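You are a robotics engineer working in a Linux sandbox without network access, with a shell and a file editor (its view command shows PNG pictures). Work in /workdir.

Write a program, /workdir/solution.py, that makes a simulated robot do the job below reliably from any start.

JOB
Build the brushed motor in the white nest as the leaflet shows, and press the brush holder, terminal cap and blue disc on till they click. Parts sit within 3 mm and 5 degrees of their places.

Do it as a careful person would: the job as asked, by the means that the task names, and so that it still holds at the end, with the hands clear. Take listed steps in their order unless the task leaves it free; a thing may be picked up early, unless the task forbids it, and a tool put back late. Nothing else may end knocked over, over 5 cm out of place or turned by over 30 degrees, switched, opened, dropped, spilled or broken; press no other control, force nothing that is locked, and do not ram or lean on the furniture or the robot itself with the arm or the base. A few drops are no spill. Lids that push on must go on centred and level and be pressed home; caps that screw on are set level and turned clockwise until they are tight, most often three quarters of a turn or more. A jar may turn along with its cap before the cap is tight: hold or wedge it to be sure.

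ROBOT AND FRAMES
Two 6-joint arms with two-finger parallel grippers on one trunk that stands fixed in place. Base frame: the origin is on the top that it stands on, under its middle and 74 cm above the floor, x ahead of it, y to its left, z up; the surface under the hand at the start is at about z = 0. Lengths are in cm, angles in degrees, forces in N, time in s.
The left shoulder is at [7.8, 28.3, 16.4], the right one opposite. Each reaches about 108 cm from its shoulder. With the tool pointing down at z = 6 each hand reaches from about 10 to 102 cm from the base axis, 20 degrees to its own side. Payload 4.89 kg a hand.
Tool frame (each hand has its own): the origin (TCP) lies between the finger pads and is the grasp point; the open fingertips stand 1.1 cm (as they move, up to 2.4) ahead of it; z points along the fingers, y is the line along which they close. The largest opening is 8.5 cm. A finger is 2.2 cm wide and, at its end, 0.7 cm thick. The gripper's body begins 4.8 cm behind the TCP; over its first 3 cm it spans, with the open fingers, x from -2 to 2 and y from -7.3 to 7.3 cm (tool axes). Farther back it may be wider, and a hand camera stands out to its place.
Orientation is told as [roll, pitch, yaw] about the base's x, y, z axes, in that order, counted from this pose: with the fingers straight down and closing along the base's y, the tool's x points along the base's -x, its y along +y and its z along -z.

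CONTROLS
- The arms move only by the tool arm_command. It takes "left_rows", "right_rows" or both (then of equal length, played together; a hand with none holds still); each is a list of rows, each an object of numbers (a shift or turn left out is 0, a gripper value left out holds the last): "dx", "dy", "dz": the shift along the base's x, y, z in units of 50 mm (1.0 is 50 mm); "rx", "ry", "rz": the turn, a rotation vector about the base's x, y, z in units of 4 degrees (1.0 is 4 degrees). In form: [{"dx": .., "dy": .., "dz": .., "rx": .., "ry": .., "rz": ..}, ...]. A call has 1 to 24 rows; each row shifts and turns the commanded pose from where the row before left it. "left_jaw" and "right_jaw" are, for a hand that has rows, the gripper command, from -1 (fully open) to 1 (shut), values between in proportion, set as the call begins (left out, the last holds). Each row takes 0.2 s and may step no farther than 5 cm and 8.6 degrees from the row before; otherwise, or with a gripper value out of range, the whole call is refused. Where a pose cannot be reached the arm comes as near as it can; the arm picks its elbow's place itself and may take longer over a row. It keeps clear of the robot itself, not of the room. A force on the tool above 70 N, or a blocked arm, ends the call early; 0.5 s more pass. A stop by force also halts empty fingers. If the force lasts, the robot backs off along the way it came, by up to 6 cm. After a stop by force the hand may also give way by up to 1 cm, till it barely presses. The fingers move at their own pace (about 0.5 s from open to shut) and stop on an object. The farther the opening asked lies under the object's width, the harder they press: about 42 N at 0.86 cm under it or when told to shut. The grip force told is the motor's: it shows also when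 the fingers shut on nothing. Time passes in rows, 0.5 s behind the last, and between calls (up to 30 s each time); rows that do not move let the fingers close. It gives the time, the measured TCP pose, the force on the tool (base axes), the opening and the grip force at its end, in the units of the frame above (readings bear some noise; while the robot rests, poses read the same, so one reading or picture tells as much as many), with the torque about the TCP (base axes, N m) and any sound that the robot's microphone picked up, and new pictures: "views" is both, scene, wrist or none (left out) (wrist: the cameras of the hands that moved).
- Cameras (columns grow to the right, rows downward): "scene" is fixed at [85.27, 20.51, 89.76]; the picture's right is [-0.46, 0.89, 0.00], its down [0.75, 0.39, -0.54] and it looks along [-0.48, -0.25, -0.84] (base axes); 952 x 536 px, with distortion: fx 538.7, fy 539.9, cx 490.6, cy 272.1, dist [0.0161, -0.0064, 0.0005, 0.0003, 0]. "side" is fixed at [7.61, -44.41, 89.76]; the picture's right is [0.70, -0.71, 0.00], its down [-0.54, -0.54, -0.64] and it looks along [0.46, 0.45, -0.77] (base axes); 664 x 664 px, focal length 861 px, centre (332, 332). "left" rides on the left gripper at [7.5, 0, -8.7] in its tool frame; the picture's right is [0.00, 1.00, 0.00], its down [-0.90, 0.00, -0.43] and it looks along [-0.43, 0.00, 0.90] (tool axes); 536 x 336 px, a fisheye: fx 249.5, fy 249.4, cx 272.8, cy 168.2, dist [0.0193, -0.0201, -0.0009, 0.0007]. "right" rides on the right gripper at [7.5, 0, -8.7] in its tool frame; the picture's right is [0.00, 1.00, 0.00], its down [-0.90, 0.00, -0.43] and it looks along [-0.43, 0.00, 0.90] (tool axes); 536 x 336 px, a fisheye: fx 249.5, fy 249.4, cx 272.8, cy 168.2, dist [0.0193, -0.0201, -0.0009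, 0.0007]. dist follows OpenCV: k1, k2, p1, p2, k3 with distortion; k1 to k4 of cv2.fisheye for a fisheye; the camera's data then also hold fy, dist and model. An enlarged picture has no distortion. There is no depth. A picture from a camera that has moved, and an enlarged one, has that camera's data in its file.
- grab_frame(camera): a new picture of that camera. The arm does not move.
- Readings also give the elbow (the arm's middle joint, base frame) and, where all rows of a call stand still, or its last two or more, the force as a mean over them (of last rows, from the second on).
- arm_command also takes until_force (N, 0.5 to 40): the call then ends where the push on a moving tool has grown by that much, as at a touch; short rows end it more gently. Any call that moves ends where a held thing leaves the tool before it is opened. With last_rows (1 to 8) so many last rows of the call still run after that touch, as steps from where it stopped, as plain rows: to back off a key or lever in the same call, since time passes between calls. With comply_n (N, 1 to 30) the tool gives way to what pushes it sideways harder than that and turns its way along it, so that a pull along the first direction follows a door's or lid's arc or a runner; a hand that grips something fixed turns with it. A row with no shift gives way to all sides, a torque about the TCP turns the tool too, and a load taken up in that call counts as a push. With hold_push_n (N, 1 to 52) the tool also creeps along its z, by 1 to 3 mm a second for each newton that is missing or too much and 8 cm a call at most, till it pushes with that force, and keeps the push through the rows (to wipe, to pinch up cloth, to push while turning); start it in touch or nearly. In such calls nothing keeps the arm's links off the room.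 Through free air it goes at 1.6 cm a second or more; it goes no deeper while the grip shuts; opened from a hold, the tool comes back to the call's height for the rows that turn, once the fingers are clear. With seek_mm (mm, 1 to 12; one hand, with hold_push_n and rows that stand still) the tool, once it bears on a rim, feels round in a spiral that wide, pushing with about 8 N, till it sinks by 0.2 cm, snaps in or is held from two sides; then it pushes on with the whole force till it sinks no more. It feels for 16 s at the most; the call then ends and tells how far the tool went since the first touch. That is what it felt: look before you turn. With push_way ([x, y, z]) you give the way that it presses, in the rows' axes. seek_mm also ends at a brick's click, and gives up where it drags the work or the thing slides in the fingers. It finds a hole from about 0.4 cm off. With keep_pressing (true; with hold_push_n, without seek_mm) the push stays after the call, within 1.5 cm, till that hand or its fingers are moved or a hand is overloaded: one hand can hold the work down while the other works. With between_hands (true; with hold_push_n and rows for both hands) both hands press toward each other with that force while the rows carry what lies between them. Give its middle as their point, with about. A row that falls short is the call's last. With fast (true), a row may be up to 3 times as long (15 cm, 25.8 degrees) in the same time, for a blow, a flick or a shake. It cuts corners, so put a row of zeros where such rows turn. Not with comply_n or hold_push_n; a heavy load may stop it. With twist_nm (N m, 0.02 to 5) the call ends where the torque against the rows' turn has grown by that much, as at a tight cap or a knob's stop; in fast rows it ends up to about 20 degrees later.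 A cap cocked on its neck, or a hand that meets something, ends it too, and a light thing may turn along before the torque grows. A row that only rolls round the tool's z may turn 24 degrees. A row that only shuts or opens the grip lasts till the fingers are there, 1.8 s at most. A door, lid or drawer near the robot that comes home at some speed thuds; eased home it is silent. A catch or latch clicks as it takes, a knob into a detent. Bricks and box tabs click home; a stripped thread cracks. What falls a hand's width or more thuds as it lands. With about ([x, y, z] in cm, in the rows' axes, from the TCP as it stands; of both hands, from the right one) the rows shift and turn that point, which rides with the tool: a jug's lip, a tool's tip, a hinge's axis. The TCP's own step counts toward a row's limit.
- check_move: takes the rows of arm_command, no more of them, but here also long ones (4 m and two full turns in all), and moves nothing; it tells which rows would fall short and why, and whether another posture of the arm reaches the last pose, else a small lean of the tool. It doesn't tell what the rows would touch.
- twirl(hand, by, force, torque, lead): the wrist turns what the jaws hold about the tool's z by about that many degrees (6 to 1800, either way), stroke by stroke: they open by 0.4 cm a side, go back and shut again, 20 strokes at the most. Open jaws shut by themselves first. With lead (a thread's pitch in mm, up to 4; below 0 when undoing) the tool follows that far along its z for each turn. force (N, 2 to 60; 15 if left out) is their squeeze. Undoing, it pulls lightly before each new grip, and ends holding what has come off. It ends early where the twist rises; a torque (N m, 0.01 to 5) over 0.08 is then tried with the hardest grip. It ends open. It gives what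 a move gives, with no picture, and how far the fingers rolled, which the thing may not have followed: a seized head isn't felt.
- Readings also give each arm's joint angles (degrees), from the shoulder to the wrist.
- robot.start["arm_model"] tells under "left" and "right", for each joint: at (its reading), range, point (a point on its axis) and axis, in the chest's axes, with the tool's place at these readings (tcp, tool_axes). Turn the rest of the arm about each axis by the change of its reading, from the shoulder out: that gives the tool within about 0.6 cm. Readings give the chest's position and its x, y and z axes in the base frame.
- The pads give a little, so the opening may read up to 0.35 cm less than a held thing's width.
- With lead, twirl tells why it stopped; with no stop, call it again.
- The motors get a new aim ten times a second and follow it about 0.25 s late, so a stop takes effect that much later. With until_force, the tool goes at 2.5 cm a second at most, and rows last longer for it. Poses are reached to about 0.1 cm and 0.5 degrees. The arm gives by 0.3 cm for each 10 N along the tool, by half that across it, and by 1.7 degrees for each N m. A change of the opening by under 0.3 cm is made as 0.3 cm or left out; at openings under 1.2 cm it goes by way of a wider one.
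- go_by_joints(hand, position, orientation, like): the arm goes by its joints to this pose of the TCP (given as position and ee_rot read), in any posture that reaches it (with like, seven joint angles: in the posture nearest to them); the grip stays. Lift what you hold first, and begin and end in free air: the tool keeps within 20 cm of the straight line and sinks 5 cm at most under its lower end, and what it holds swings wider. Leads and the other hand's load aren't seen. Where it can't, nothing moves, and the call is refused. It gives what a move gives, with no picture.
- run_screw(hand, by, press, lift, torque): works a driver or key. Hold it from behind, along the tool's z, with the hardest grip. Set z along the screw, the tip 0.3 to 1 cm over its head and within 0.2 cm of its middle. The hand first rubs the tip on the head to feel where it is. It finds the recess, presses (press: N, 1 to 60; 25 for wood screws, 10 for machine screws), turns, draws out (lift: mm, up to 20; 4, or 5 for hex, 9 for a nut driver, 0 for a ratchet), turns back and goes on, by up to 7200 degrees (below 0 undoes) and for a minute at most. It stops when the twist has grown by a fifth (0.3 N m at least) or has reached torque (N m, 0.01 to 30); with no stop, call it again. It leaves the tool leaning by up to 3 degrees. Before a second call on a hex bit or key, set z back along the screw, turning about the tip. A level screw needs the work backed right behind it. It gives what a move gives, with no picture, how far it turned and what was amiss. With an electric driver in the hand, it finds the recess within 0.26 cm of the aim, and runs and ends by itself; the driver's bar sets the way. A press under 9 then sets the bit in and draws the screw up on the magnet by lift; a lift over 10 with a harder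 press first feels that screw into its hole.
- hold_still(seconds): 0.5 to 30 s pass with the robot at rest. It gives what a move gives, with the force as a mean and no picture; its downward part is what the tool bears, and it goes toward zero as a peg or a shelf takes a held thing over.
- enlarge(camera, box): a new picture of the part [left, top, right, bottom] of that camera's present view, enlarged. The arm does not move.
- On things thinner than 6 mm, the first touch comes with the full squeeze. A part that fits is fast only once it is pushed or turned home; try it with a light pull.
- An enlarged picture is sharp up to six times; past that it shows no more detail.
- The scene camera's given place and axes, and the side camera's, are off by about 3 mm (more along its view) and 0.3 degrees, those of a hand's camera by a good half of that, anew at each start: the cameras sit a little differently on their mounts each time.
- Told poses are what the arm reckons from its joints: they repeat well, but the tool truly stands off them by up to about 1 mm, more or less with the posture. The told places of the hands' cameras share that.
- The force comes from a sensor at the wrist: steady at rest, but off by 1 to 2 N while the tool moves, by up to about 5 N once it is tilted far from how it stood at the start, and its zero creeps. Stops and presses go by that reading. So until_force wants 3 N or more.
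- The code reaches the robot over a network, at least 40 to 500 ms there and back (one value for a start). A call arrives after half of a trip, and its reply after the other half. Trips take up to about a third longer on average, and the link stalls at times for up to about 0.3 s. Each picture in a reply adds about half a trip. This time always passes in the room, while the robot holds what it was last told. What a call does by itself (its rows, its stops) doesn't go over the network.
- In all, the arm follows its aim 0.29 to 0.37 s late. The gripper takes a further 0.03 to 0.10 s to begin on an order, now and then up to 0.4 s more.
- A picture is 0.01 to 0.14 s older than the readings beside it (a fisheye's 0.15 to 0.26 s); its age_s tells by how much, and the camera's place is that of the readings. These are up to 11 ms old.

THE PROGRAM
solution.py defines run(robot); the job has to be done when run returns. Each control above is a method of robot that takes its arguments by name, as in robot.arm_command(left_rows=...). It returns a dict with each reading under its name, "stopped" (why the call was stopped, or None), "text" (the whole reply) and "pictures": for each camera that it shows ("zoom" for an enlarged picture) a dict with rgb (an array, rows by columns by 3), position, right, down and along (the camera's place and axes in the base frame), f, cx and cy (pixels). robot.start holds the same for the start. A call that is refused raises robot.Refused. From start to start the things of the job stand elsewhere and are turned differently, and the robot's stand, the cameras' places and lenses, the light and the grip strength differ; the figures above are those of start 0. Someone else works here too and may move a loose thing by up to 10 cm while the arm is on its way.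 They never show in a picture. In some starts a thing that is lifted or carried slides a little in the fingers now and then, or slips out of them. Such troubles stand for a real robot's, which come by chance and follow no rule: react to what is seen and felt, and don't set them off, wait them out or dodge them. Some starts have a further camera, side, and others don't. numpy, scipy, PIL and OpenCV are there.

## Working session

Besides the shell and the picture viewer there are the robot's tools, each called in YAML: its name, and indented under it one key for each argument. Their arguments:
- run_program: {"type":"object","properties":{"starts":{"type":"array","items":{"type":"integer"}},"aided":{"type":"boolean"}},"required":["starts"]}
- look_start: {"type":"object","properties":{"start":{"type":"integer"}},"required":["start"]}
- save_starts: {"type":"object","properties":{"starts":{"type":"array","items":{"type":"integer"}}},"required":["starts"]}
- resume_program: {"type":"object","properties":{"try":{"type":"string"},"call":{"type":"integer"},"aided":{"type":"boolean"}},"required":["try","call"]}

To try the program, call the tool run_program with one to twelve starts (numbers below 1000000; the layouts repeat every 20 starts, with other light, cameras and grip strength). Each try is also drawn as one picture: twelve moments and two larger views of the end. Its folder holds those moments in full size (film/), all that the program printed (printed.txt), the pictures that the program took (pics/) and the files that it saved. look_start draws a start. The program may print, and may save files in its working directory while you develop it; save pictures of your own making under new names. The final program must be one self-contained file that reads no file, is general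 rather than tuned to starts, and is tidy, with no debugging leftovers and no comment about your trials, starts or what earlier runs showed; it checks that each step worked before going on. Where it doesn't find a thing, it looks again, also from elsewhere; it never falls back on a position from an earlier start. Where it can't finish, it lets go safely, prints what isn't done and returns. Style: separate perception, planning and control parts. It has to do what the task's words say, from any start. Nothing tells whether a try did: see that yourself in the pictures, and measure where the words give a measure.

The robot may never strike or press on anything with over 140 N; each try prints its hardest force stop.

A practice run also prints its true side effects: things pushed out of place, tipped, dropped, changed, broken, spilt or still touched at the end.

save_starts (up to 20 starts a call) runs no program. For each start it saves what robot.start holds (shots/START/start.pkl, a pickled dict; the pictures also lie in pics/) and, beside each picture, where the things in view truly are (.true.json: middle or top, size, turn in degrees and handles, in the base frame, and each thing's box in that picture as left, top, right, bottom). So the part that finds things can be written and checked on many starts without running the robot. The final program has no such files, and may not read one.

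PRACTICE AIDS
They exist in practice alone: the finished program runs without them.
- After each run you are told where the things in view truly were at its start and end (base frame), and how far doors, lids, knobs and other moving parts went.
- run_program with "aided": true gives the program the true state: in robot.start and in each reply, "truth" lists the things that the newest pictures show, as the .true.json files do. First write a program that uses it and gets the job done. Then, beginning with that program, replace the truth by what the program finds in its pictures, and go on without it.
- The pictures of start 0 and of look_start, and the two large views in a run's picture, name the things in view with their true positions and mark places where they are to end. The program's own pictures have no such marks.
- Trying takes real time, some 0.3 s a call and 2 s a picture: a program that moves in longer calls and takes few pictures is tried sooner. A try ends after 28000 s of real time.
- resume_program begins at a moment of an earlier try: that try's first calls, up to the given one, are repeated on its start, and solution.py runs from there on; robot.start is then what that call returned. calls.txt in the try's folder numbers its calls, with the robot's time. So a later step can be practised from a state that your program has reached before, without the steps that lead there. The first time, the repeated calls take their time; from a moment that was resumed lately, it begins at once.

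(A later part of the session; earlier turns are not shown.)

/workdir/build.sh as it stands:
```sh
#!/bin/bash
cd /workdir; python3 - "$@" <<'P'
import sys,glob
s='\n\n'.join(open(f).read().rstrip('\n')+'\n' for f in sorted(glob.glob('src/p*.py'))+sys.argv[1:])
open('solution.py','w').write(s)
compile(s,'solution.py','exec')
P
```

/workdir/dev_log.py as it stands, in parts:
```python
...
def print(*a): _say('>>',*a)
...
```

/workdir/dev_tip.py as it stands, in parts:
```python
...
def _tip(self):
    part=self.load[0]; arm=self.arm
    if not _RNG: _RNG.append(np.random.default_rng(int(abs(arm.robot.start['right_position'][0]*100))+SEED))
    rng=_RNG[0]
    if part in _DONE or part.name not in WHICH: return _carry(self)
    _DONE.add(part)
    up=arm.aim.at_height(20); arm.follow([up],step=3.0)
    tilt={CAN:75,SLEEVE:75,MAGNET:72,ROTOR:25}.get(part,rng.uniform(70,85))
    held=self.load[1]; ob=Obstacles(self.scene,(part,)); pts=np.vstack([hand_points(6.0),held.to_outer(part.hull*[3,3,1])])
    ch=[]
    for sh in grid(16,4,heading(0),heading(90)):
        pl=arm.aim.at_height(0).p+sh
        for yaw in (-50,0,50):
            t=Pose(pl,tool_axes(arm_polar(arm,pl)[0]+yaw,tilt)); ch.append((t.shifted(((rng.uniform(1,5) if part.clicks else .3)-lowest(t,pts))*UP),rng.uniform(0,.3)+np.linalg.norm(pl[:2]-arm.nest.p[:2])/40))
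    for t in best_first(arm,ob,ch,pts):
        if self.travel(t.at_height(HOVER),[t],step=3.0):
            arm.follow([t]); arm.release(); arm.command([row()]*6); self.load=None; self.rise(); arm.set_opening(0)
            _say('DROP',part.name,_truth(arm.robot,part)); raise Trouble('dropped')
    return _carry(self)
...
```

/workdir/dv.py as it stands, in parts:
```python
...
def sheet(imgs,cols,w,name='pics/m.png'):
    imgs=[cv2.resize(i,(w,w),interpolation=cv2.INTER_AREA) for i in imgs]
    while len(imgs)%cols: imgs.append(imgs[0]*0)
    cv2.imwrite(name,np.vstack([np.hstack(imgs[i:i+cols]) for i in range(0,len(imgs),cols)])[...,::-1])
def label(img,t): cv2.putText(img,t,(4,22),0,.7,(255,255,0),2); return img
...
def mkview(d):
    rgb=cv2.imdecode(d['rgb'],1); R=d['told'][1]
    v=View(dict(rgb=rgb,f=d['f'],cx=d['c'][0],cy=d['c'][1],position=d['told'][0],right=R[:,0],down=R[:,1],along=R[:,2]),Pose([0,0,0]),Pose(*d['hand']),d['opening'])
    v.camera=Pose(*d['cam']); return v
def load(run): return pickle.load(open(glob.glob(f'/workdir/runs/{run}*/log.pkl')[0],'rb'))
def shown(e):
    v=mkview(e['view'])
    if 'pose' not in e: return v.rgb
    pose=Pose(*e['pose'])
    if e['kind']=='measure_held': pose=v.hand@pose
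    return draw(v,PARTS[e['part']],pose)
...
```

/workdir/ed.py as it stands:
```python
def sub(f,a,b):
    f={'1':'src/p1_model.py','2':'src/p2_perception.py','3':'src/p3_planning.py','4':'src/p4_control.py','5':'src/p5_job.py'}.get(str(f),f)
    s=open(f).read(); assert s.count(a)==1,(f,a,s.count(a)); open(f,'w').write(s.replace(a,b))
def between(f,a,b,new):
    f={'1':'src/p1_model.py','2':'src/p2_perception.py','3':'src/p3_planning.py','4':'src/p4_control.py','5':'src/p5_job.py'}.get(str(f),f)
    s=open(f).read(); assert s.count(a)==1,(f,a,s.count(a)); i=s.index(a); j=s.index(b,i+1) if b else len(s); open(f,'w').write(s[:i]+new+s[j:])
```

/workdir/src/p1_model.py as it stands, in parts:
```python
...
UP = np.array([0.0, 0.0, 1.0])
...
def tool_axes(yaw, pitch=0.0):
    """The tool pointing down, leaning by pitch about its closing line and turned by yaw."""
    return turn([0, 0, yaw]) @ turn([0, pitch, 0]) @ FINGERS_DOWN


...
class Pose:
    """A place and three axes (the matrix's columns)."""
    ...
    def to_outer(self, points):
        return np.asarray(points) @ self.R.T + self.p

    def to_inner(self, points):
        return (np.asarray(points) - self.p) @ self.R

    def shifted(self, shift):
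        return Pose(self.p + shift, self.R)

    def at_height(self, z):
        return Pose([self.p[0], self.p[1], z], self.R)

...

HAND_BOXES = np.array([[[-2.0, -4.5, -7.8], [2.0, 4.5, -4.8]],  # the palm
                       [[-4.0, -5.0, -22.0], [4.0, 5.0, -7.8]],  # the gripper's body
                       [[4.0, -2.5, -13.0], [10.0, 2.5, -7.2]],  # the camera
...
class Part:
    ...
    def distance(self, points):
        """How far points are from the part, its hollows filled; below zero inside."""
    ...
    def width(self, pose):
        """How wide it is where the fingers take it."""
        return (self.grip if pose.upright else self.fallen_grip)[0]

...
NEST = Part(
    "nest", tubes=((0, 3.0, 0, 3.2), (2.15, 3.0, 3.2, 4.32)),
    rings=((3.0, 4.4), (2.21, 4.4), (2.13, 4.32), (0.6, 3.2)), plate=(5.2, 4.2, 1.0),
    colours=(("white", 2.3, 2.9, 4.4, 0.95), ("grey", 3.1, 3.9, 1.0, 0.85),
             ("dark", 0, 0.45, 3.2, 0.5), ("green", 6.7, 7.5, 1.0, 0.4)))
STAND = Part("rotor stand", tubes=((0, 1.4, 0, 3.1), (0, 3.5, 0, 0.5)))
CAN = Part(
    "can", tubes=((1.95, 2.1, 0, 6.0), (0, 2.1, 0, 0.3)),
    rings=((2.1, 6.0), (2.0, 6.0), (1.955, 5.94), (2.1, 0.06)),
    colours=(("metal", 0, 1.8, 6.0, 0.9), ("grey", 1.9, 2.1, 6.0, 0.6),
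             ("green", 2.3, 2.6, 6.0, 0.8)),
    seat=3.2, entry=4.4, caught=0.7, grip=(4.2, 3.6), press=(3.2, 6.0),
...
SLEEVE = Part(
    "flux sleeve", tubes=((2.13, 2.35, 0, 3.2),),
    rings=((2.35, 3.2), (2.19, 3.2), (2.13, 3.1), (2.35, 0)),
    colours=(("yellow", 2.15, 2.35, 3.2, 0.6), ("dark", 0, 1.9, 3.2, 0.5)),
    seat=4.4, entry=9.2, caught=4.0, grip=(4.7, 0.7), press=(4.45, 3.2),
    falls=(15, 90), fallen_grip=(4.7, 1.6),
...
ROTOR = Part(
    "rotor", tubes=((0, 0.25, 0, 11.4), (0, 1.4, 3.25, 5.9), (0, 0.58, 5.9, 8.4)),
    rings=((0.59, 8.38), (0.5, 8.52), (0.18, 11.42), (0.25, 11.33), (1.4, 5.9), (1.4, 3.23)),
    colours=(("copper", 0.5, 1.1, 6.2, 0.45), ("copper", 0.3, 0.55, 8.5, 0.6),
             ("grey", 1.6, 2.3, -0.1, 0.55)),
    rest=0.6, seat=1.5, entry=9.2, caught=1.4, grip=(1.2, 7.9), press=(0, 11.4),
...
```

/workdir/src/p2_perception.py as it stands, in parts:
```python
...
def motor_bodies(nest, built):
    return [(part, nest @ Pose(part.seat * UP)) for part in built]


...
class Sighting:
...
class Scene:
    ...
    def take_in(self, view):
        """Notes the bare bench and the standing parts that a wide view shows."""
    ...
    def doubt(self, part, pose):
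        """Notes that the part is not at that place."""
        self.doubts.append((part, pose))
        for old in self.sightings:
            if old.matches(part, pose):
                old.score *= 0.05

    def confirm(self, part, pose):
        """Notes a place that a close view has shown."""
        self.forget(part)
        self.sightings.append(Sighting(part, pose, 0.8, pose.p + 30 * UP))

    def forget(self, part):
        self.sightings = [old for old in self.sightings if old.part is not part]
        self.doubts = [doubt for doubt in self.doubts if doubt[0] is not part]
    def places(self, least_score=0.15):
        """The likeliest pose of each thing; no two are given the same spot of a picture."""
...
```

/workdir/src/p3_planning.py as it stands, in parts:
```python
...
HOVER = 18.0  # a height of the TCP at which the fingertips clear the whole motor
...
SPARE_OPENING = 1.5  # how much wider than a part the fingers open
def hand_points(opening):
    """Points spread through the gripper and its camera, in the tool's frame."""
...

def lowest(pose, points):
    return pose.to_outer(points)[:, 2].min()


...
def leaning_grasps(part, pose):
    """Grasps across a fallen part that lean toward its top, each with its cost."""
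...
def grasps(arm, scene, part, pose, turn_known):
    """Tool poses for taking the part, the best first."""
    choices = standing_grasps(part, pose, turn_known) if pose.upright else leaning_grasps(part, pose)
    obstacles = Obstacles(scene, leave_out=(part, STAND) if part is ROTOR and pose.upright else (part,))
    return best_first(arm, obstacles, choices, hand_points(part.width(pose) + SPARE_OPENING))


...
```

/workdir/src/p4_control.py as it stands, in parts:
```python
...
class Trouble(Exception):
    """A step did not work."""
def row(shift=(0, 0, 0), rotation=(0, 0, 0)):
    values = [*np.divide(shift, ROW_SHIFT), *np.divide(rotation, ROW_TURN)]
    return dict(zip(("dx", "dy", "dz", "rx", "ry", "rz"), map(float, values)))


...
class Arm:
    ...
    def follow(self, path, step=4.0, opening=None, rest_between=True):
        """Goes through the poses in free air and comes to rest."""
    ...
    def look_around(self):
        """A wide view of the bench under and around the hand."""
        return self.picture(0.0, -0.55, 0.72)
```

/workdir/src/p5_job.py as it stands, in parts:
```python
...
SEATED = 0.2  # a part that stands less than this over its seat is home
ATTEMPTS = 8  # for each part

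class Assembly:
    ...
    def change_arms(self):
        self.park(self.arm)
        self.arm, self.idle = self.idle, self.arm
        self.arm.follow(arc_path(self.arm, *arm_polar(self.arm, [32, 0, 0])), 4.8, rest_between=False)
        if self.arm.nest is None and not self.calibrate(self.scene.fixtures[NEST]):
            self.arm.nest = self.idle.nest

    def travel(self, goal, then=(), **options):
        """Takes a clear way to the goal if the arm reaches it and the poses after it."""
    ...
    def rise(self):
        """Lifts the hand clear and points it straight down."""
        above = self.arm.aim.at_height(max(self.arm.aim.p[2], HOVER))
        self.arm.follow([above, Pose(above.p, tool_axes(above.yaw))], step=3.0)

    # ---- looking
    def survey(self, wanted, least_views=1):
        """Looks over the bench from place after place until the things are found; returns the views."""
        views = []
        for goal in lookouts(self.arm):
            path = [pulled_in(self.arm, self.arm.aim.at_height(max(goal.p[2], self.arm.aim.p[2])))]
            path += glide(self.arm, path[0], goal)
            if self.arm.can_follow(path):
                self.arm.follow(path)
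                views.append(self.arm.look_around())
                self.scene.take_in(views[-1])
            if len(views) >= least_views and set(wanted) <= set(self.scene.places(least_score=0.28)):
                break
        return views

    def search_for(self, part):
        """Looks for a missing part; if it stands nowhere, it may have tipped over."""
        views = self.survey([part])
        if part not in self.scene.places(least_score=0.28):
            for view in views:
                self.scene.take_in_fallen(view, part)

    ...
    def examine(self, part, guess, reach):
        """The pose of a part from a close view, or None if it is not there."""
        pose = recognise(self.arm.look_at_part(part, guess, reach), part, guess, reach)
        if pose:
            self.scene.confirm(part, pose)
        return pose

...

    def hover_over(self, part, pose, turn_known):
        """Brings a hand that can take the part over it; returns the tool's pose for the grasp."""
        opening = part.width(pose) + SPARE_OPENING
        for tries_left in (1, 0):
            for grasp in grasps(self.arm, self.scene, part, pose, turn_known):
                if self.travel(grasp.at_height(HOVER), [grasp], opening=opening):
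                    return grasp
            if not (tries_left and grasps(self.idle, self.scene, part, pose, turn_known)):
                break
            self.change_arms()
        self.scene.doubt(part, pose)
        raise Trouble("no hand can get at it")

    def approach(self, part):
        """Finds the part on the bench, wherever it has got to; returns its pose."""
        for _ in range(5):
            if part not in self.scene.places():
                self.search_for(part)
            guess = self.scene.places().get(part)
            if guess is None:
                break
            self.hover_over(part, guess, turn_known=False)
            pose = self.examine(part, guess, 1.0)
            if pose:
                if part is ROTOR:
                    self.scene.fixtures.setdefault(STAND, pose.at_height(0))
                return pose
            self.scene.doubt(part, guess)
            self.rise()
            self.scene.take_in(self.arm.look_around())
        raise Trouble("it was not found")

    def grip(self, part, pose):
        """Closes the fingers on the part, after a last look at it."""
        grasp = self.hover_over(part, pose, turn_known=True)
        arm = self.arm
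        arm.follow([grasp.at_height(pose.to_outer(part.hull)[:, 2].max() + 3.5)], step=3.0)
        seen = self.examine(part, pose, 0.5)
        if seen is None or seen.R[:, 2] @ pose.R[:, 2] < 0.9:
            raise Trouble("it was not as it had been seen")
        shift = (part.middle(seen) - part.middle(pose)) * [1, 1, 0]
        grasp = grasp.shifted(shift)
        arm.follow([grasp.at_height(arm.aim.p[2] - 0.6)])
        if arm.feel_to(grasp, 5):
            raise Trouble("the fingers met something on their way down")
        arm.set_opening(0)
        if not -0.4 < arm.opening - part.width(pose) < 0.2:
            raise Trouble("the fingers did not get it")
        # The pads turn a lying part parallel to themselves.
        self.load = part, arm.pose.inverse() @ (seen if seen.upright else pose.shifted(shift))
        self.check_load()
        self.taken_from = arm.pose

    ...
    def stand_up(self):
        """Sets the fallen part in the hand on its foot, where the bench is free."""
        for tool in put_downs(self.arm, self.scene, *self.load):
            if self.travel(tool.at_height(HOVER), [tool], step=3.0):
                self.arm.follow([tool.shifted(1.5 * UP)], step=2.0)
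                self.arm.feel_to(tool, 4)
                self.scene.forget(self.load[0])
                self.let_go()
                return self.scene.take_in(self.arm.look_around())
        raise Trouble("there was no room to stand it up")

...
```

```bash
cd /workdir && cat > lg.sh <<'E'
#!/bin/bash
# compact log: lg.sh RUN START [from] [n]
grep -v "on_motor.*sup 0\.[0-3]\| wide \| cal " runs/$1_start$2/log.txt | sed -E "s/ rot \[0.0 0.0 -?0.0\]//; s/\{'until_force': /{uf/; s/stopped in row.*asked.*/STOP/; s/'hold_push_n': /hp/" | tail -n +${3:-1} | head -${4:-200} | cut -c1-170
E
chmod +x lg.sh; ./lg.sh 021 2 6; echo; ./lg.sh 021 5 6 75
```

```text
   t87 r [4.36 15.02 18.01] yaw 28 o 0.0 F [-0.2 0.3 0.2]  
DROP can {'centre': [1.2, 13.1, 3.0], 'yaw': 80.0, 'tilt': 0}
>> The can needs another attempt: dropped.
#9 standing can [20.89 17.94 0.00] d [0.54 -1.01 0.00] sup 0.12 like 0.00
#12 standing can [1.30 13.00 0.00] d [0.03 -0.06 0.00] sup 0.92 like 1.00
#13 standing can [1.84 12.59 0.00] d [0.53 -0.40 0.00] sup 0.03 like 0.00
>> The can needs another attempt: it was not as it had been seen.
#15 standing can [4.08 7.59 0.00] d [0.14 0.01 0.00] sup 0.77 like 0.98
#16 standing can [4.08 7.59 0.00] d [-0.01 -0.01 0.00] sup 0.85 like 0.85
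   t179 l [4.08 7.59 5.79] yaw -90 o 5.72 F [0.3 -0.6 1.6] {uf5} 
   t180 l [4.08 7.59 5.79] yaw -90 o 4.16 F [-0.1 -0.3 1.3]  
#17 held can [0.06 -0.01 5.83] d [0.06 -0.02 0.04] rot [-0.1 -0.1 -0.0] sup 0.91 
#18 held can [0.05 -0.02 5.83] d [-0.01 -0.00 -0.00] rot [-0.0 0.1 0.0] sup 0.87 
   t189 l [17.14 4.82 8.98] yaw -60 o 4.16 F [0.2 -0.1 1.6] {uf8} STOP
#19 on_motor can [17.09 4.85 3.16] d [0.01 -0.06 -0.04] sup 0.77 
#20 standing flux sleeve [10.76 14.75 0.00] d [0.21 0.01 0.00] sup 0.82 like 0.99
#21 standing flux sleeve [10.77 14.75 0.00] d [0.01 0.00 0.00] sup 0.81 like 0.99
   t204 l [10.83 14.73 2.88] yaw -60 o 6.16 F [0.2 -0.6 1.3] {uf5} 
   t206 l [10.82 14.73 2.89] yaw -60 o 4.6 F [0.3 0.6 1.4]  
#22 held flux sleeve [0.04 -0.03 2.93] d [-0.01 -0.00 0.04] rot [-0.0 0.0 0.0] sup 0.84 
>> The flux sleeve needs another attempt: the left arm did not get where it was sent.
>> Stopped: the left arm did not get where it was sent.
>> Not done: flux sleeve, magnet ring, rotor, brush holder, terminal cap, blue disc.
real 596

   t89 r [13.49 14.75 18.07] yaw 69 o 0.0 F [0.1 0.6 0.4]  
DROP can {'centre': [10.3, 19.3, 2.1], 'yaw': -36.0, 'tilt': 90}
>> The can needs another attempt: dropped.
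#9 standing can [25.05 23.76 0.00] d [-0.42 1.04 0.00] sup 0.02 like 0.00
#11 standing can [10.52 19.45 0.00] d [-0.45 0.53 0.00] sup 0.08 like 0.76
  found 0.75@[11 19]t94 0.70@[11 19]t90 0.49@[10 21]t94 0.36@[36 -10]t0 0.28@[34 -9]t0 0.28@[13 21]t0 0.25@[27 -5]t0 0.24@[12 16]t0
#22 fallen can [11.2 18.9 2.1] t94 y-130 -> [10.4 19.3 2.2] t89 y53 sup 0.58
#23 fallen can [10.4 19.3 2.2] t89 y53 -> [10.2 19.2 2.0] t90 y52 sup 0.57
   t180 r [10.69 19.75 3.42] yaw -127 o 5.68 F [-0.8 2.3 0.6] {uf5} 
   t181 r [10.70 19.76 3.41] yaw -127 o 4.17 F [-0.8 2.4 0.8]  
#24 held can [-2.46 -0.04 2.91] d [0.15 -0.01 -0.07] rot [0.3 -1.1 -0.0] sup 0.77 
   t197 r [2.57 19.72 3.62] yaw 31 o 4.17 F [-3.0 2.8 2.7] {uf4} 
#26 standing can [1.48 19.01 0.00] d [-0.02 0.02 0.00] sup 0.86 like 1.00
#27 standing can [1.49 19.02 0.00] d [0.00 0.01 0.00] sup 0.79 like 1.00
   t214 r [1.51 19.00 5.74] yaw 60 o 5.68 F [0.0 0.7 0.3] {uf5} 
   t216 r [1.51 19.00 5.76] yaw 60 o 4.2 F [-0.4 0.9 -0.3]  
#28 held can [-0.06 -0.04 5.74] d [-0.04 -0.06 -0.02] rot [-0.0 -0.2 -0.0] sup 0.87 
#29 held can [-0.04 -0.04 5.73] d [0.02 -0.00 -0.01] rot [0.0 0.1 0.0] sup 0.89 
   t225 r [21.97 9.97 8.93] yaw 45 o 4.2 F [-0.2 0.8 0.7] {uf8} STOP
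#30 on_motor can [22.00 9.97 3.19] d [-0.04 0.03 -0.01] sup 0.80 
#31 standing flux sleeve [17.95 20.29 0.00] d [0.00 0.01 0.00] sup 0.87 like 0.99
#32 standing flux sleeve [17.92 20.30 0.00] d [-0.03 0.01 0.00] sup 0.78 like 0.99
   t240 r [17.93 20.33 2.90] yaw 60 o 6.19 F [0.0 0.9 -0.1] {uf5} 
   t241 r [17.93 20.34 2.90] yaw 60 o 4.59 F [0.0 0.4 0.2]  
#33 held flux sleeve [0.03 -0.03 2.87] d [-0.02 -0.02 -0.03] rot [0.2 -0.1 -0.0] sup 0.84 
   t260 r [1.91 12.25 18.01] yaw 30 o 0.0 F [0.3 0.2 0.3]  
DROP flux sleeve None
>> The flux sleeve needs another attempt: dropped.
#35 standing flux sleeve [4.73 13.94 0.00] d [-0.02 0.02 0.00] sup 0.77 like 0.99
#36 standing flux sleeve [4.75 13.94 0.00] d [0.02 -0.00 0.00] sup 0.90 like 0.99
   t275 r [4.76 13.95 2.89] yaw 45 o 6.19 F [-0.5 1.2 0.9] {uf5} 
   t277 r [4.77 13.95 2.90] yaw 45 o 4.65 F [-0.1 1.1 0.8]  
#37 held flux sleeve [0.02 -0.04 2.88] d [-0.01 -0.05 -0.02] rot [0.1 -0.0 -0.0] sup 0.81 
#38 held flux sleeve [0.03 -0.04 2.88] d [0.01 -0.00 -0.00] rot [0.0 0.1 -0.0] sup 0.65 
   t289 r [22.04 10.04 7.28] yaw 45 o 4.65 F [0.4 1.0 1.0] {uf8} STOP
#39 on_motor flux sleeve [22.05 10.02 4.26] d [0.01 0.08 -0.14] sup 0.92 
#40 standing magnet ring [11.41 6.42 0.00] d [0.03 0.01 0.00] sup 0.97 like 0.99
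#41 standing magnet ring [11.40 6.39 0.00] d [-0.00 -0.02 0.00] sup 0.72 like 0.99
   t303 r [11.40 6.41 4.75] yaw 60 o 5.32 F [0.2 0.5 -0.2] {uf5} 
   t304 r [11.39 6.41 4.76] yaw 60 o 3.75 F [-0.4 0.2 0.1]  
#42 held magnet ring [0.02 -0.05 4.72] d [0.01 -0.02 -0.04] sup 0.84 
   t322 r [11.36 10.35 18.09] yaw 69 o 0.0 F [-0.1 0.0 -0.6]  
DROP magnet ring {'centre': [10.9, 9.2, 1.9], 'yaw': -20.0, 'tilt': 90}
>> The magnet ring needs another attempt: dropped.
#44 standing magnet ring [10.42 7.39 0.00] d [-0.98 1.00 0.00] sup 0.10 like 0.80
#46 standing magnet ring [11.05 9.22 0.00] d [-0.25 0.24 0.00] sup 0.13 like 0.99
  found 0.78@[11 9]t91 0.73@[11 9]t89 0.59@[11 9]t90 0.50@[2 38]t91 0.32@[3 5]t92 0.20@[2 38]t0 0.19@[6 -0]t0 0.16@[46 -55]t0
#58 fallen magnet ring [11.0 9.1 1.9] t91 y71 -> [10.8 9.2 1.9] t90 y70 sup 0.76
#59 fallen magnet ring [10.8 9.2 1.9] t90 y70 -> [10.8 9.2 1.9] t90 y70 sup 0.78
   t458 l [10.99 9.55 3.32] yaw -110 o 5.32 F [0.6 -0.6 -0.1] {uf5} 
   t459 l [10.99 9.55 3.34] yaw -110 o 3.72 F [0.0 -0.9 0.3]  
#60 held magnet ring [-1.74 -0.04 1.98] d [0.01 -0.04 0.02] rot [0.2 0.1 0.0] sup 0.61 
   t470 l [2.95 21.51 2.92] yaw -58 o 3.72 F [-0.5 2.2 -1.7] {uf4} STOP
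#62 standing magnet ring [2.37 22.55 0.00] d [0.18 -0.00 0.00] sup 0.97 like 0.99
#63 standing magnet ring [2.83 22.30 0.00] d [0.46 -0.26 0.00] sup 0.00 like 0.00
>> The magnet ring needs another attempt: it was not as it had been seen.
#65 standing magnet ring [6.60 18.73 0.00] d [0.01 0.04 0.00] sup 0.97 like 0.99
#66 standing magnet ring [6.61 18.71 0.00] d [0.01 -0.02 0.00] sup 0.74 like 0.99
   t531 r [6.59 18.72 4.71] yaw 75 o 5.29 F [-0.1 0.5 0.3] {uf5} 
   t533 r [6.60 18.71 4.73] yaw 75 o 3.75 F [0.1 0.1 0.7]  
#67 held magnet ring [0.01 -0.04 4.68] d [0.01 -0.03 -0.05] rot [0.0 -0.1 0.0] sup 0.82 
#68 held magnet ring [-0.00 -0.03 4.70] d [-0.01 0.00 0.01] rot [-0.1 -0.1 -0.0] sup 0.84 
   t542 r [22.03 9.96 11.55] yaw 60 o 3.75 F [0.0 0.6 -0.5] {uf8} 
#69 on_motor magnet ring [22.00 9.83 4.31] d [-0.04 -0.11 0.11] sup 0.78 
#70 standing rotor [27.03 -4.08 0.60] d [-0.01 -0.03 0.00] sup 0.69 like 0.98
#71 standing rotor [27.01 -4.08 0.60] d [-0.02 -0.00 0.00] sup 0.63 like 0.98
   t557 r [27.06 -4.08 10.95] yaw 45 o 2.69 F [0.3 0.2 0.9] {uf5} 
   t558 r [27.06 -4.09 10.94] yaw 45 o 1.2 F [0.1 0.3 1.1]  
#72 held rotor [0.02 0.08 10.23] d [-0.01 0.04 -0.11] rot [-0.8 -0.5 -0.0] sup 0.73 
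   t573 r [15.02 3.92 18.00] yaw 62 o 0.0 F [0.3 0.2 0.0]  
DROP rotor {'centre': [14.2, 7.9, 1.4], 'yaw': 169.0, 'tilt': 92}
>> The rotor needs another attempt: dropped.
  found 0.70@[15 10]t91 0.64@[15 10]t91 0.50@[14 10]t90 0.43@[15 10]t90 0.20@[14 6]t90 0.09@[18 6]t0 0.07@[27 -4]t0
#87 fallen rotor [14.5 10.0 1.4] t91 y84 -> [14.5 10.1 1.3] t90 y84 sup 0.48
#88 fallen rotor [14.5 10.1 1.3] t90 y84 -> [14.5 10.1 1.3] t91 y84 sup 0.71
```

```bash
cd /workdir && ./lg.sh 021 5 81 14; echo; ./lg.sh 021 9 9 200 | grep -v " standing\| held\|on_motor" | head -50; python3 - <<'E'
from dv import *
L=load('021_start5')
ims=[label(shown(L[i]),str(i)) for i in (22,23,24,59,87,88)]
L=load('021_start9')
ims+=[label(shown(e),'9/'+str(i)) for i,e in enumerate(L) if e['kind']=='fallen'][:4]
W=[i for i,e in enumerate(L) if e['kind']=='wide']; ims+=[label(shown(L[i]),'9/'+str(i)) for i in W[-2:]]
sheet(ims,4,400)
E
```

```text
   t650 r [14.57 10.57 4.64] yaw -96 o 2.69 F [-0.9 1.4 0.2] {uf5} STOP
>> The rotor needs another attempt: the fingers met something on their way down.
#90 fallen rotor [14.5 10.1 1.3] t91 y84 -> [14.5 10.0 1.3] t90 y84 sup 0.47
#91 fallen rotor [14.5 10.0 1.3] t90 y84 -> [14.5 10.0 1.3] t91 y84 sup 0.71
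   t664 r [14.58 10.52 4.61] yaw -96 o 2.69 F [-1.3 0.8 0.5] {uf5} STOP
>> The rotor needs another attempt: the fingers met something on their way down.
#93 fallen rotor [14.5 10.0 1.3] t91 y84 -> [14.5 10.0 1.3] t90 y84 sup 0.47
#94 fallen rotor [14.5 10.0 1.3] t90 y84 -> [14.5 10.1 1.3] t91 y84 sup 0.68
   t678 r [14.53 10.52 4.68] yaw -96 o 2.69 F [-0.6 0.8 0.3] {uf5} STOP
>> The rotor needs another attempt: the fingers met something on their way down.
#96 fallen rotor [14.5 10.1 1.3] t91 y84 -> [14.5 10.1 1.3] t90 y84 sup 0.48
#97 fallen rotor [14.5 10.1 1.3] t90 y84 -> [14.5 10.1 1.3] t91 y84 sup 0.68
   t691 r [14.60 10.53 4.65] yaw -96 o 2.69 F [-1.1 1.2 0.7] {uf5} STOP
>> The rotor needs another attempt: the fingers met something on their way down.

   t95 r [29.10 15.55 5.77] yaw 30 o 4.16 F [-0.4 -0.3 0.4]  
   t112 r [33.11 7.50 18.02] yaw 48 o 0.0 F [-0.1 0.1 0.0]  
DROP can {'centre': [35.7, 10.1, 2.1], 'yaw': 137.0, 'tilt': 90}
>> The can needs another attempt: dropped.
  found 0.61@[48 8]t0 0.34@[35 10]t0 0.25@[34 10]t0 0.24@[38 -18]t0 0.24@[41 -18]t0 0.24@[35 10]t0 0.21@[33 -9]t0 0.20@[36 -9]t0
  found 0.79@[35 10]t96 0.75@[36 10]t92 0.75@[36 10]t93 0.75@[36 10]t92 0.68@[35 11]t98 0.68@[36 10]t86 0.47@[49 8]t0 0.25@[36 -29]t0
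#38 fallen can [35.3 10.2 2.1] t96 y43 -> [35.6 10.2 2.0] t90 y47 sup 0.71
#39 fallen can [35.6 10.2 2.0] t90 y47 -> [35.7 10.0 2.0] t89 y50 sup 0.48
   t284 l [36.21 10.57 3.22] yaw -133 o 5.72 F [-0.2 -0.2 -0.1] {uf5} 
   t286 l [36.21 10.57 3.23] yaw -133 o 4.16 F [-0.3 0.3 0.5]  
   t297 l [32.15 10.56 3.78] yaw -81 o 4.16 F [2.6 0.8 -0.8] {uf4} STOP
   t313 l [31.96 11.79 5.80] yaw -75 o 5.68 F [0.5 0.4 -0.3] {uf5} 
   t315 l [31.95 11.79 5.81] yaw -75 o 4.16 F [0.6 0.7 -0.9]  
   t324 l [36.94 -4.97 8.97] yaw -75 o 4.16 F [0.4 0.4 -0.4] {uf8} STOP
   t339 l [26.12 -12.28 2.87] yaw -60 o 6.2 F [0.4 -0.1 0.2] {uf5} 
   t340 l [26.11 -12.28 2.87] yaw -60 o 4.64 F [0.4 0.2 0.3]  
   t358 l [26.12 -12.29 17.97] yaw -57 o 0.0 F [0.5 0.7 -0.8]  
DROP flux sleeve None
>> The flux sleeve needs another attempt: dropped.
   t373 l [28.24 -15.15 2.87] yaw -60 o 6.16 F [-0.3 0.7 -0.1] {uf5} 
   t375 l [28.23 -15.15 2.87] yaw -60 o 4.64 F [-0.5 0.9 -0.3]  
   t387 l [36.95 -4.95 7.27] yaw -45 o 4.64 F [0.2 0.3 0.8] {uf8} STOP
   t401 l [20.48 -2.34 4.85] yaw -60 o 5.32 F [0.2 0.4 -0.9] {uf5} 
   t403 l [20.47 -2.32 4.86] yaw -60 o 3.8 F [0.9 -0.1 -1.3]  
   t420 l [28.41 -14.34 17.94] yaw -56 o 0.0 F [0.4 0.5 -0.7]  
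DROP magnet ring None
>> The magnet ring needs another attempt: dropped.
  found 0.31@[33 -30]t0 0.28@[29 -12]t0 0.23@[2 -38]t0 0.21@[35 -29]t0 0.19@[11 -37]t0 0.18@[42 -19]t0 0.18@[4 3]t0 0.17@[12 -40]t0
>> The magnet ring needs another attempt: no hand can get at it.
>> The magnet ring needs another attempt: no hand can get at it.
>> The magnet ring needs another attempt: no hand can get at it.
>> The magnet ring needs another attempt: no hand can get at it.
>> The magnet ring needs another attempt: no hand can get at it.
>> The magnet ring needs another attempt: no hand can get at it.
  found 0.81@[28 -13]t90 0.76@[28 -13]t90 0.74@[28 -13]t90 0.71@[28 -13]t92 0.70@[28 -13]t88 0.34@[3 -6]t90 0.16@[10 -36]t0 0.15@[8 -35]t0
#88 fallen magnet ring [28.0 -13.0 1.9] t90 y128 -> [28.0 -12.9 1.9] t90 y128 sup 0.82
#89 fallen magnet ring [28.0 -12.9 1.9] t90 y128 -> [28.0 -12.9 1.9] t90 y128 sup 0.81
   t653 l [27.49 -12.39 3.16] yaw -52 o 5.28 F [0.4 1.0 -0.4] {uf5} 
   t654 l [27.56 -12.43 3.18] yaw -52 o 3.8 F [1.0 1.2 -0.9]  
   t665 l [27.52 -16.31 2.62] yaw -57 o 3.8 F [2.2 0.9 1.5] {uf4} 
   t681 l [26.78 -15.08 4.76] yaw -60 o 5.32 F [0.5 0.8 -0.9] {uf5} 
   t682 l [26.78 -15.08 4.77] yaw -60 o 3.8 F [0.7 0.8 -0.5]  
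   t692 l [36.84 -4.93 11.61] yaw -45 o 3.8 F [0.1 0.8 -1.6] {uf8} 
>> Stopped: the magnet ring could not be fitted.
>> Not done: magnet ring, rotor, brush holder, terminal cap, blue disc.
real 1755
```

View /workdir/pics/m.png

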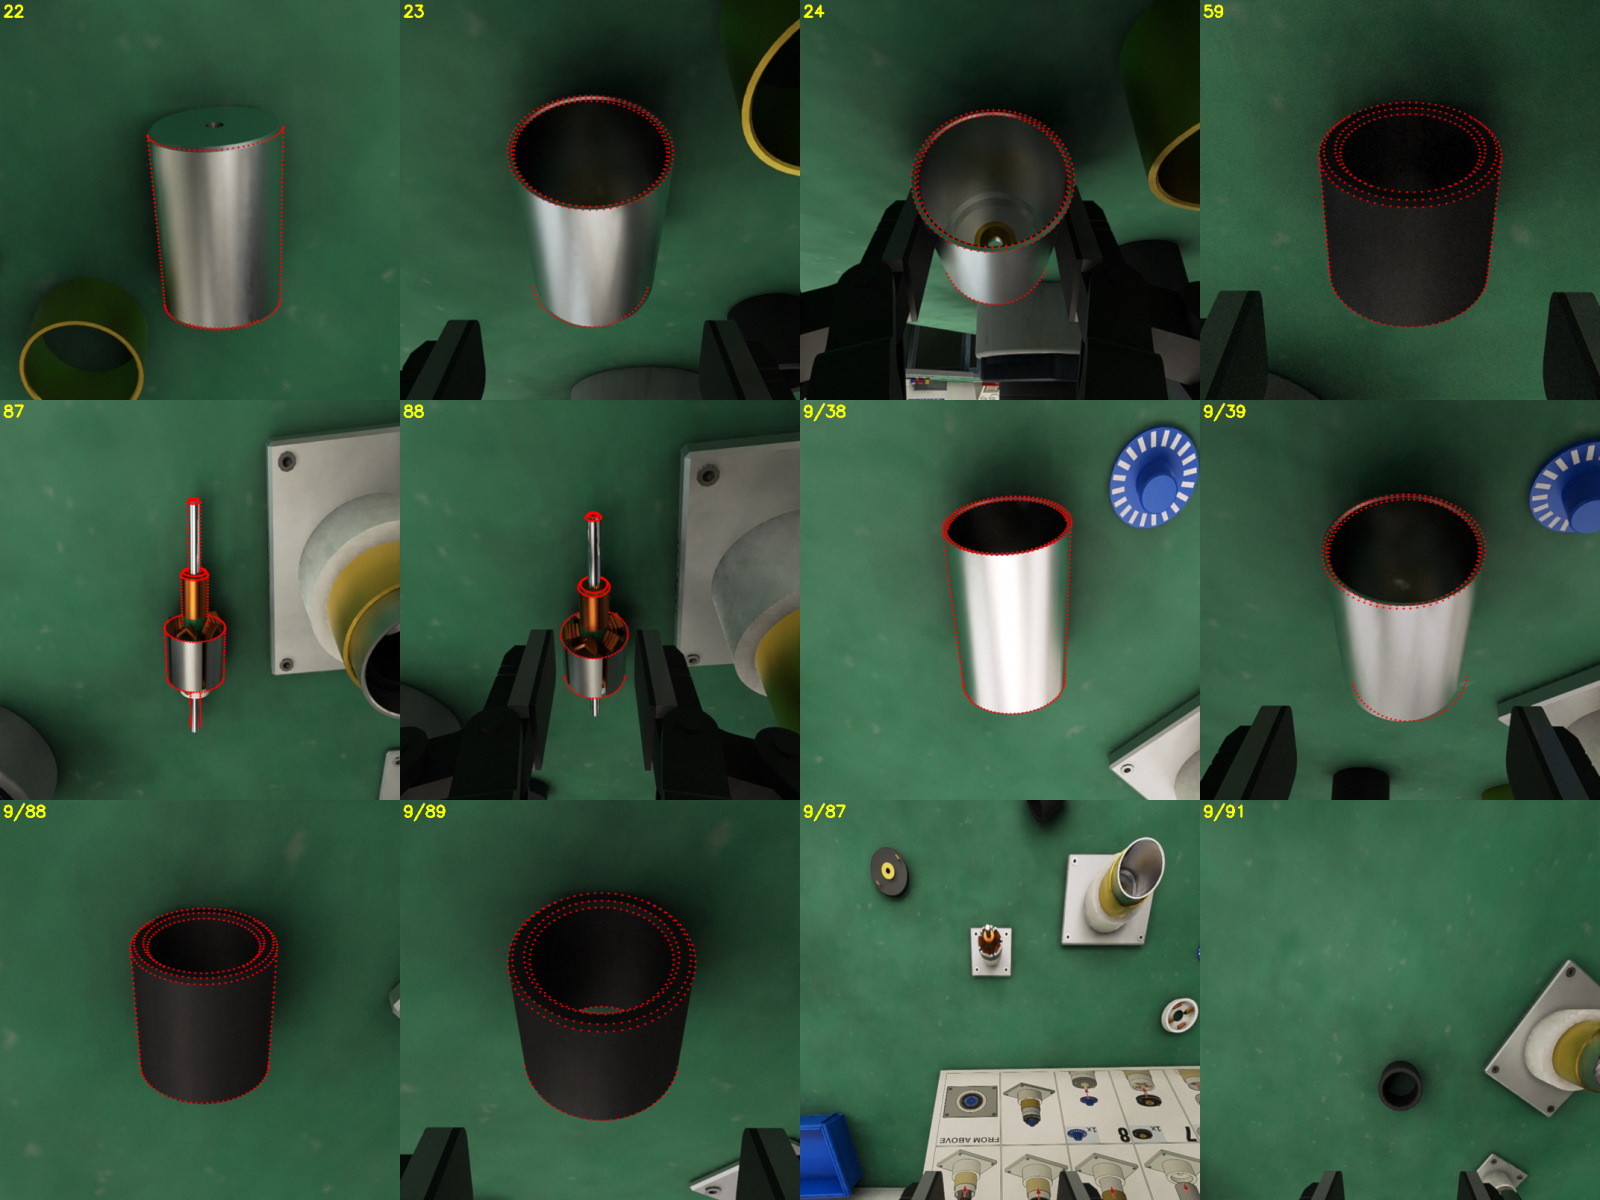

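View /workdir/runs/021_start2/film.png

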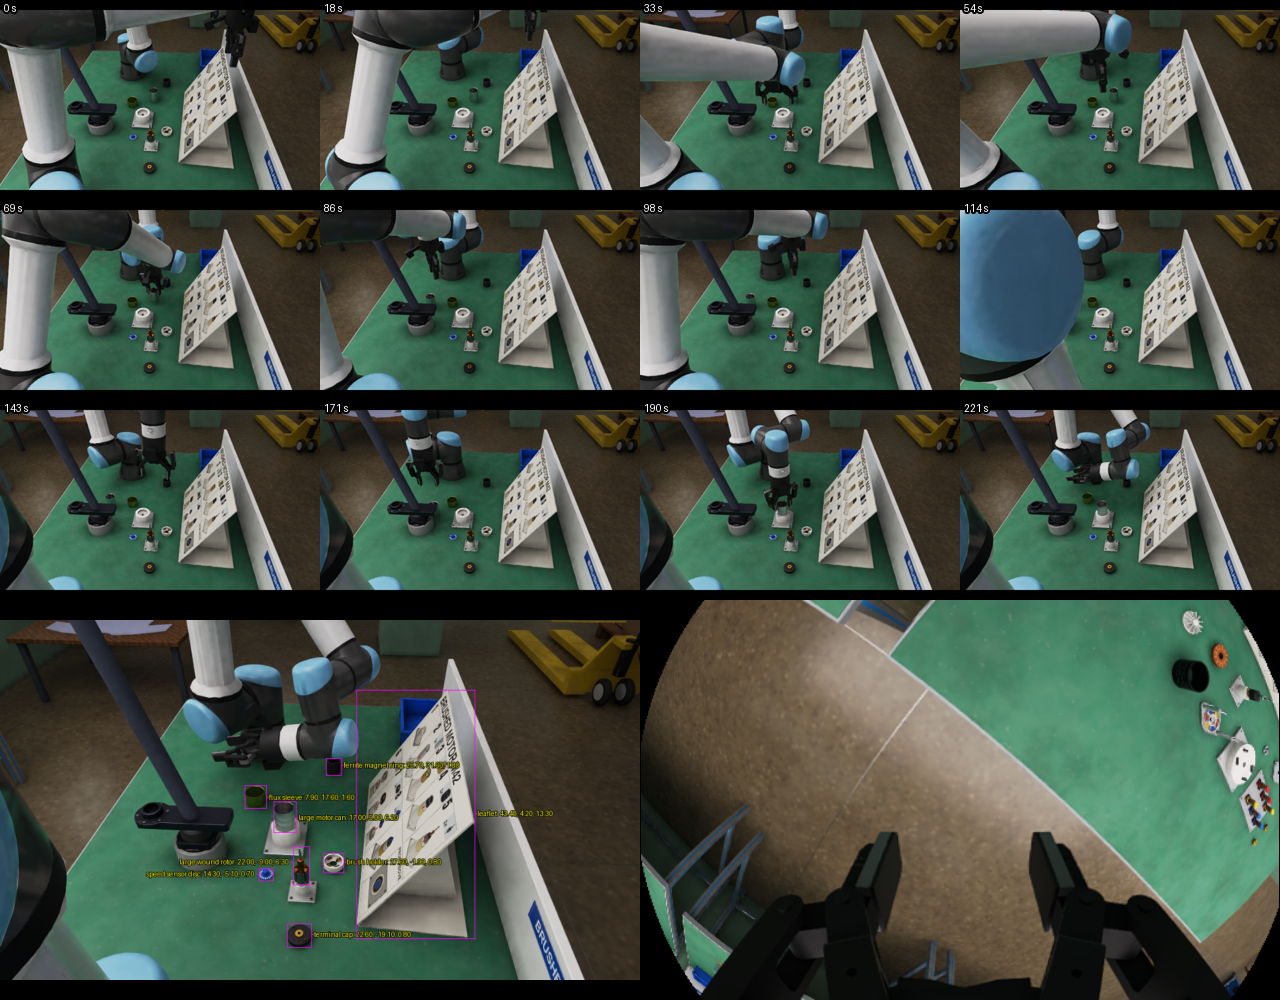

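```bash
cd /workdir && grep -n "^[0-9]* 6[45][0-9]\." runs/021_start5/calls.txt | head -20; ls runs/021_start5/film; python3 - <<'E'
from dv import *
L=load('021_start5'); e=L[88]; pose=Pose(*e['pose']); v=mkview(e['view']); print(v.hand.p,v.hand.yaw,v.hand.tilt)
g=leaning_grasps(ROTOR,pose)[0][0]; print(g.p,g.yaw,g.tilt,lowest(g,hand_points(1.2)),lowest(g,hand_points(2.7)))
nest=Pose(*[x for x in L if x['kind']=='cal'][-1]['nest'])
for z in (4.64,3.6,g.p[2]):
    H=hand_points(2.7); P=g.at_height(z).to_outer(H)
    for part,ps in [(NEST,nest),*motor_bodies(nest,[CAN,SLEEVE]),(ROTOR,pose)]:
        d=part.distance(ps.to_inner(P)); print(z,part.name,round(d.min(),2),H[d.argmin()])
E
```

```text
424:424 642.4 s arm_command
425:425 642.5 s enlarge
426:426 643.4 s check_move
427:427 644.7 s arm_command
428:428 646.7 s arm_command
429:429 646.8 s enlarge
430:430 648.5 s arm_command
431:431 650.5 s arm_command
432:432 653.2 s arm_command
433:433 653.4 s enlarge
434:434 654.1 s check_move
435:435 656.0 s arm_command
436:436 656.1 s enlarge
437:437 656.9 s check_move
438:438 658.2 s arm_command
00_0s.png
01_35s.png
02_61s.png
03_96s.png
04_140s.png
05_180s.png
06_252s.png
07_308s.png
08_432s.png
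09_573s.png
10_638s.png
11_736s.png
[14.667 10.435  6.202] -96.01160632430576 164.84242314652474
[14.612 10.885  2.825] -96.24494050220471 150.0 0.1499999999999999 0.20429059915705006
4.64 nest 0.74 [ 0.     3.75  -0.209]
4.64 can 0.94 [-2.     4.45  -3.006]
4.64 flux sleeve 0.69 [-2.     4.45  -3.006]
4.64 rotor 0.81 [-1.1    1.35   2.391]
3.6 nest 0.35 [ 0.667  4.45  -1.409]
3.6 can 0.94 [-2.     4.45  -3.006]
3.6 flux sleeve 0.69 [-2.     4.45  -3.006]
3.6 rotor 0.67 [-1.1    1.35   2.391]
2.8253346307681104 nest 0.06 [-0.667  4.45  -1.409]
2.8253346307681104 can 0.94 [-2.     4.45  -3.006]
2.8253346307681104 flux sleeve 0.69 [-2.     4.45  -3.006]
2.8253346307681104 rotor 0.68 [-1.1    1.35   2.391]
```

```bash
cd /workdir && cat > e4.py <<'E'
from ed import *
sub(1,'''[[[-2.0, -4.5, -7.8], [2.0, 4.5, -4.8]],  # the palm
''','''[[[-1.5, -5.6, -4.8], [1.5, 5.6, -3.6]],  # the fingers' outer links
                       [[-2.0, -7.0, -9.4], [2.0, 7.0, -4.8]],  # their knuckles
''')
sub(5,'''        self.arm.follow([above, Pose(above.p, tool_axes(above.yaw))], step=3.0)
''','''        self.arm.follow([above], step=3.0)
        if above.tilt < 178:
            self.travel(straightened(above))
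''')
sub(3,'def lowest(pose, points):','''def straightened(tool):
    return Pose(tool.p, tool_axes(tool.yaw))


def lowest(pose, points):''')
sub(5,'''            if self.travel(tool.at_height(HOVER), [tool], step=3.0):
                self.arm.follow([tool.shifted(1.5 * UP)]''','''            above = tool.at_height(HOVER)
            if self.travel(above, [tool, above, straightened(above)], step=3.0):
                self.arm.follow([tool.shifted(1.5 * UP)]''')
sub(5,'ATTEMPTS = 8  # for each part','SURE = 0.4  # a thing seen with a lower score is searched for further\nATTEMPTS = 10  # for each part')
sub(5,'set(self.scene.places(least_score=0.28)):','set(self.scene.places(SURE)):')
sub(5,'self.scene.places(least_score=0.28):','self.scene.places(SURE):')
between(5,'    def hover_over','    def grip(self','''    def hover_over(self, part, pose, turn_known):
        """Brings a hand over the part; returns its pose for the grasp, or None if none gets at it."""
        opening = part.width(pose) + SPARE_OPENING
        for may_change in (True, False):
            for grasp in grasps(self.arm, self.scene, part, pose, turn_known):
                if self.travel(grasp.at_height(HOVER), [grasp], opening=opening):
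                    return grasp
            if not (may_change and grasps(self.idle, self.scene, part, pose, turn_known)):
                return None
            self.change_arms()

    def approach(self, part):
        """Finds the part on the bench, wherever it has got to; returns its pose."""
        searched = False
        for _ in range(8):
            if not searched and part not in self.scene.places(SURE):
                self.search_for(part)
                searched = True
            guess = self.scene.places().get(part)
            if guess is None:
                break
            if self.hover_over(part, guess, turn_known=False):
                pose = self.examine(part, guess, 1.0)
                if pose:
                    return pose
                self.rise()
                self.scene.doubt(part, guess)
                self.scene.take_in(self.arm.look_around())
            else:
                self.scene.doubt(part, guess)
        raise Lost("it was not found where a hand can get at it")

''')
sub(5,'''        arm = self.arm
        arm.follow([grasp.at_height(pose''','''        if grasp is None:
            raise Trouble("no hand can get at it")
        arm = self.arm
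        arm.follow([grasp.at_height(pose''')
sub(5,'raise Lost(','raise Trouble(')
sub(2,'''        self.sightings.append(Sighting(part, pose, 0.8, pose.p + 30 * UP))
''','''        self.sightings.append(Sighting(part, pose, 0.8, pose.p + 30 * UP))
        if part is ROTOR:
            self.fixtures.setdefault(STAND, pose.at_height(0))
''')
E
python3 e4.py; sed -i "s/^WHICH=.*/WHICH=('rotor','brush holder','terminal cap','blue disc')/; s/+np.linalg.norm(pl\[:2\]-arm.nest.p\[:2\])\/40/+abs(np.linalg.norm(pl[:2]-arm.nest.p[:2])-15)\/20/" dev_tip.py; ./build.sh dev_log.py dev_tip.py
```

```text
(no output)
```

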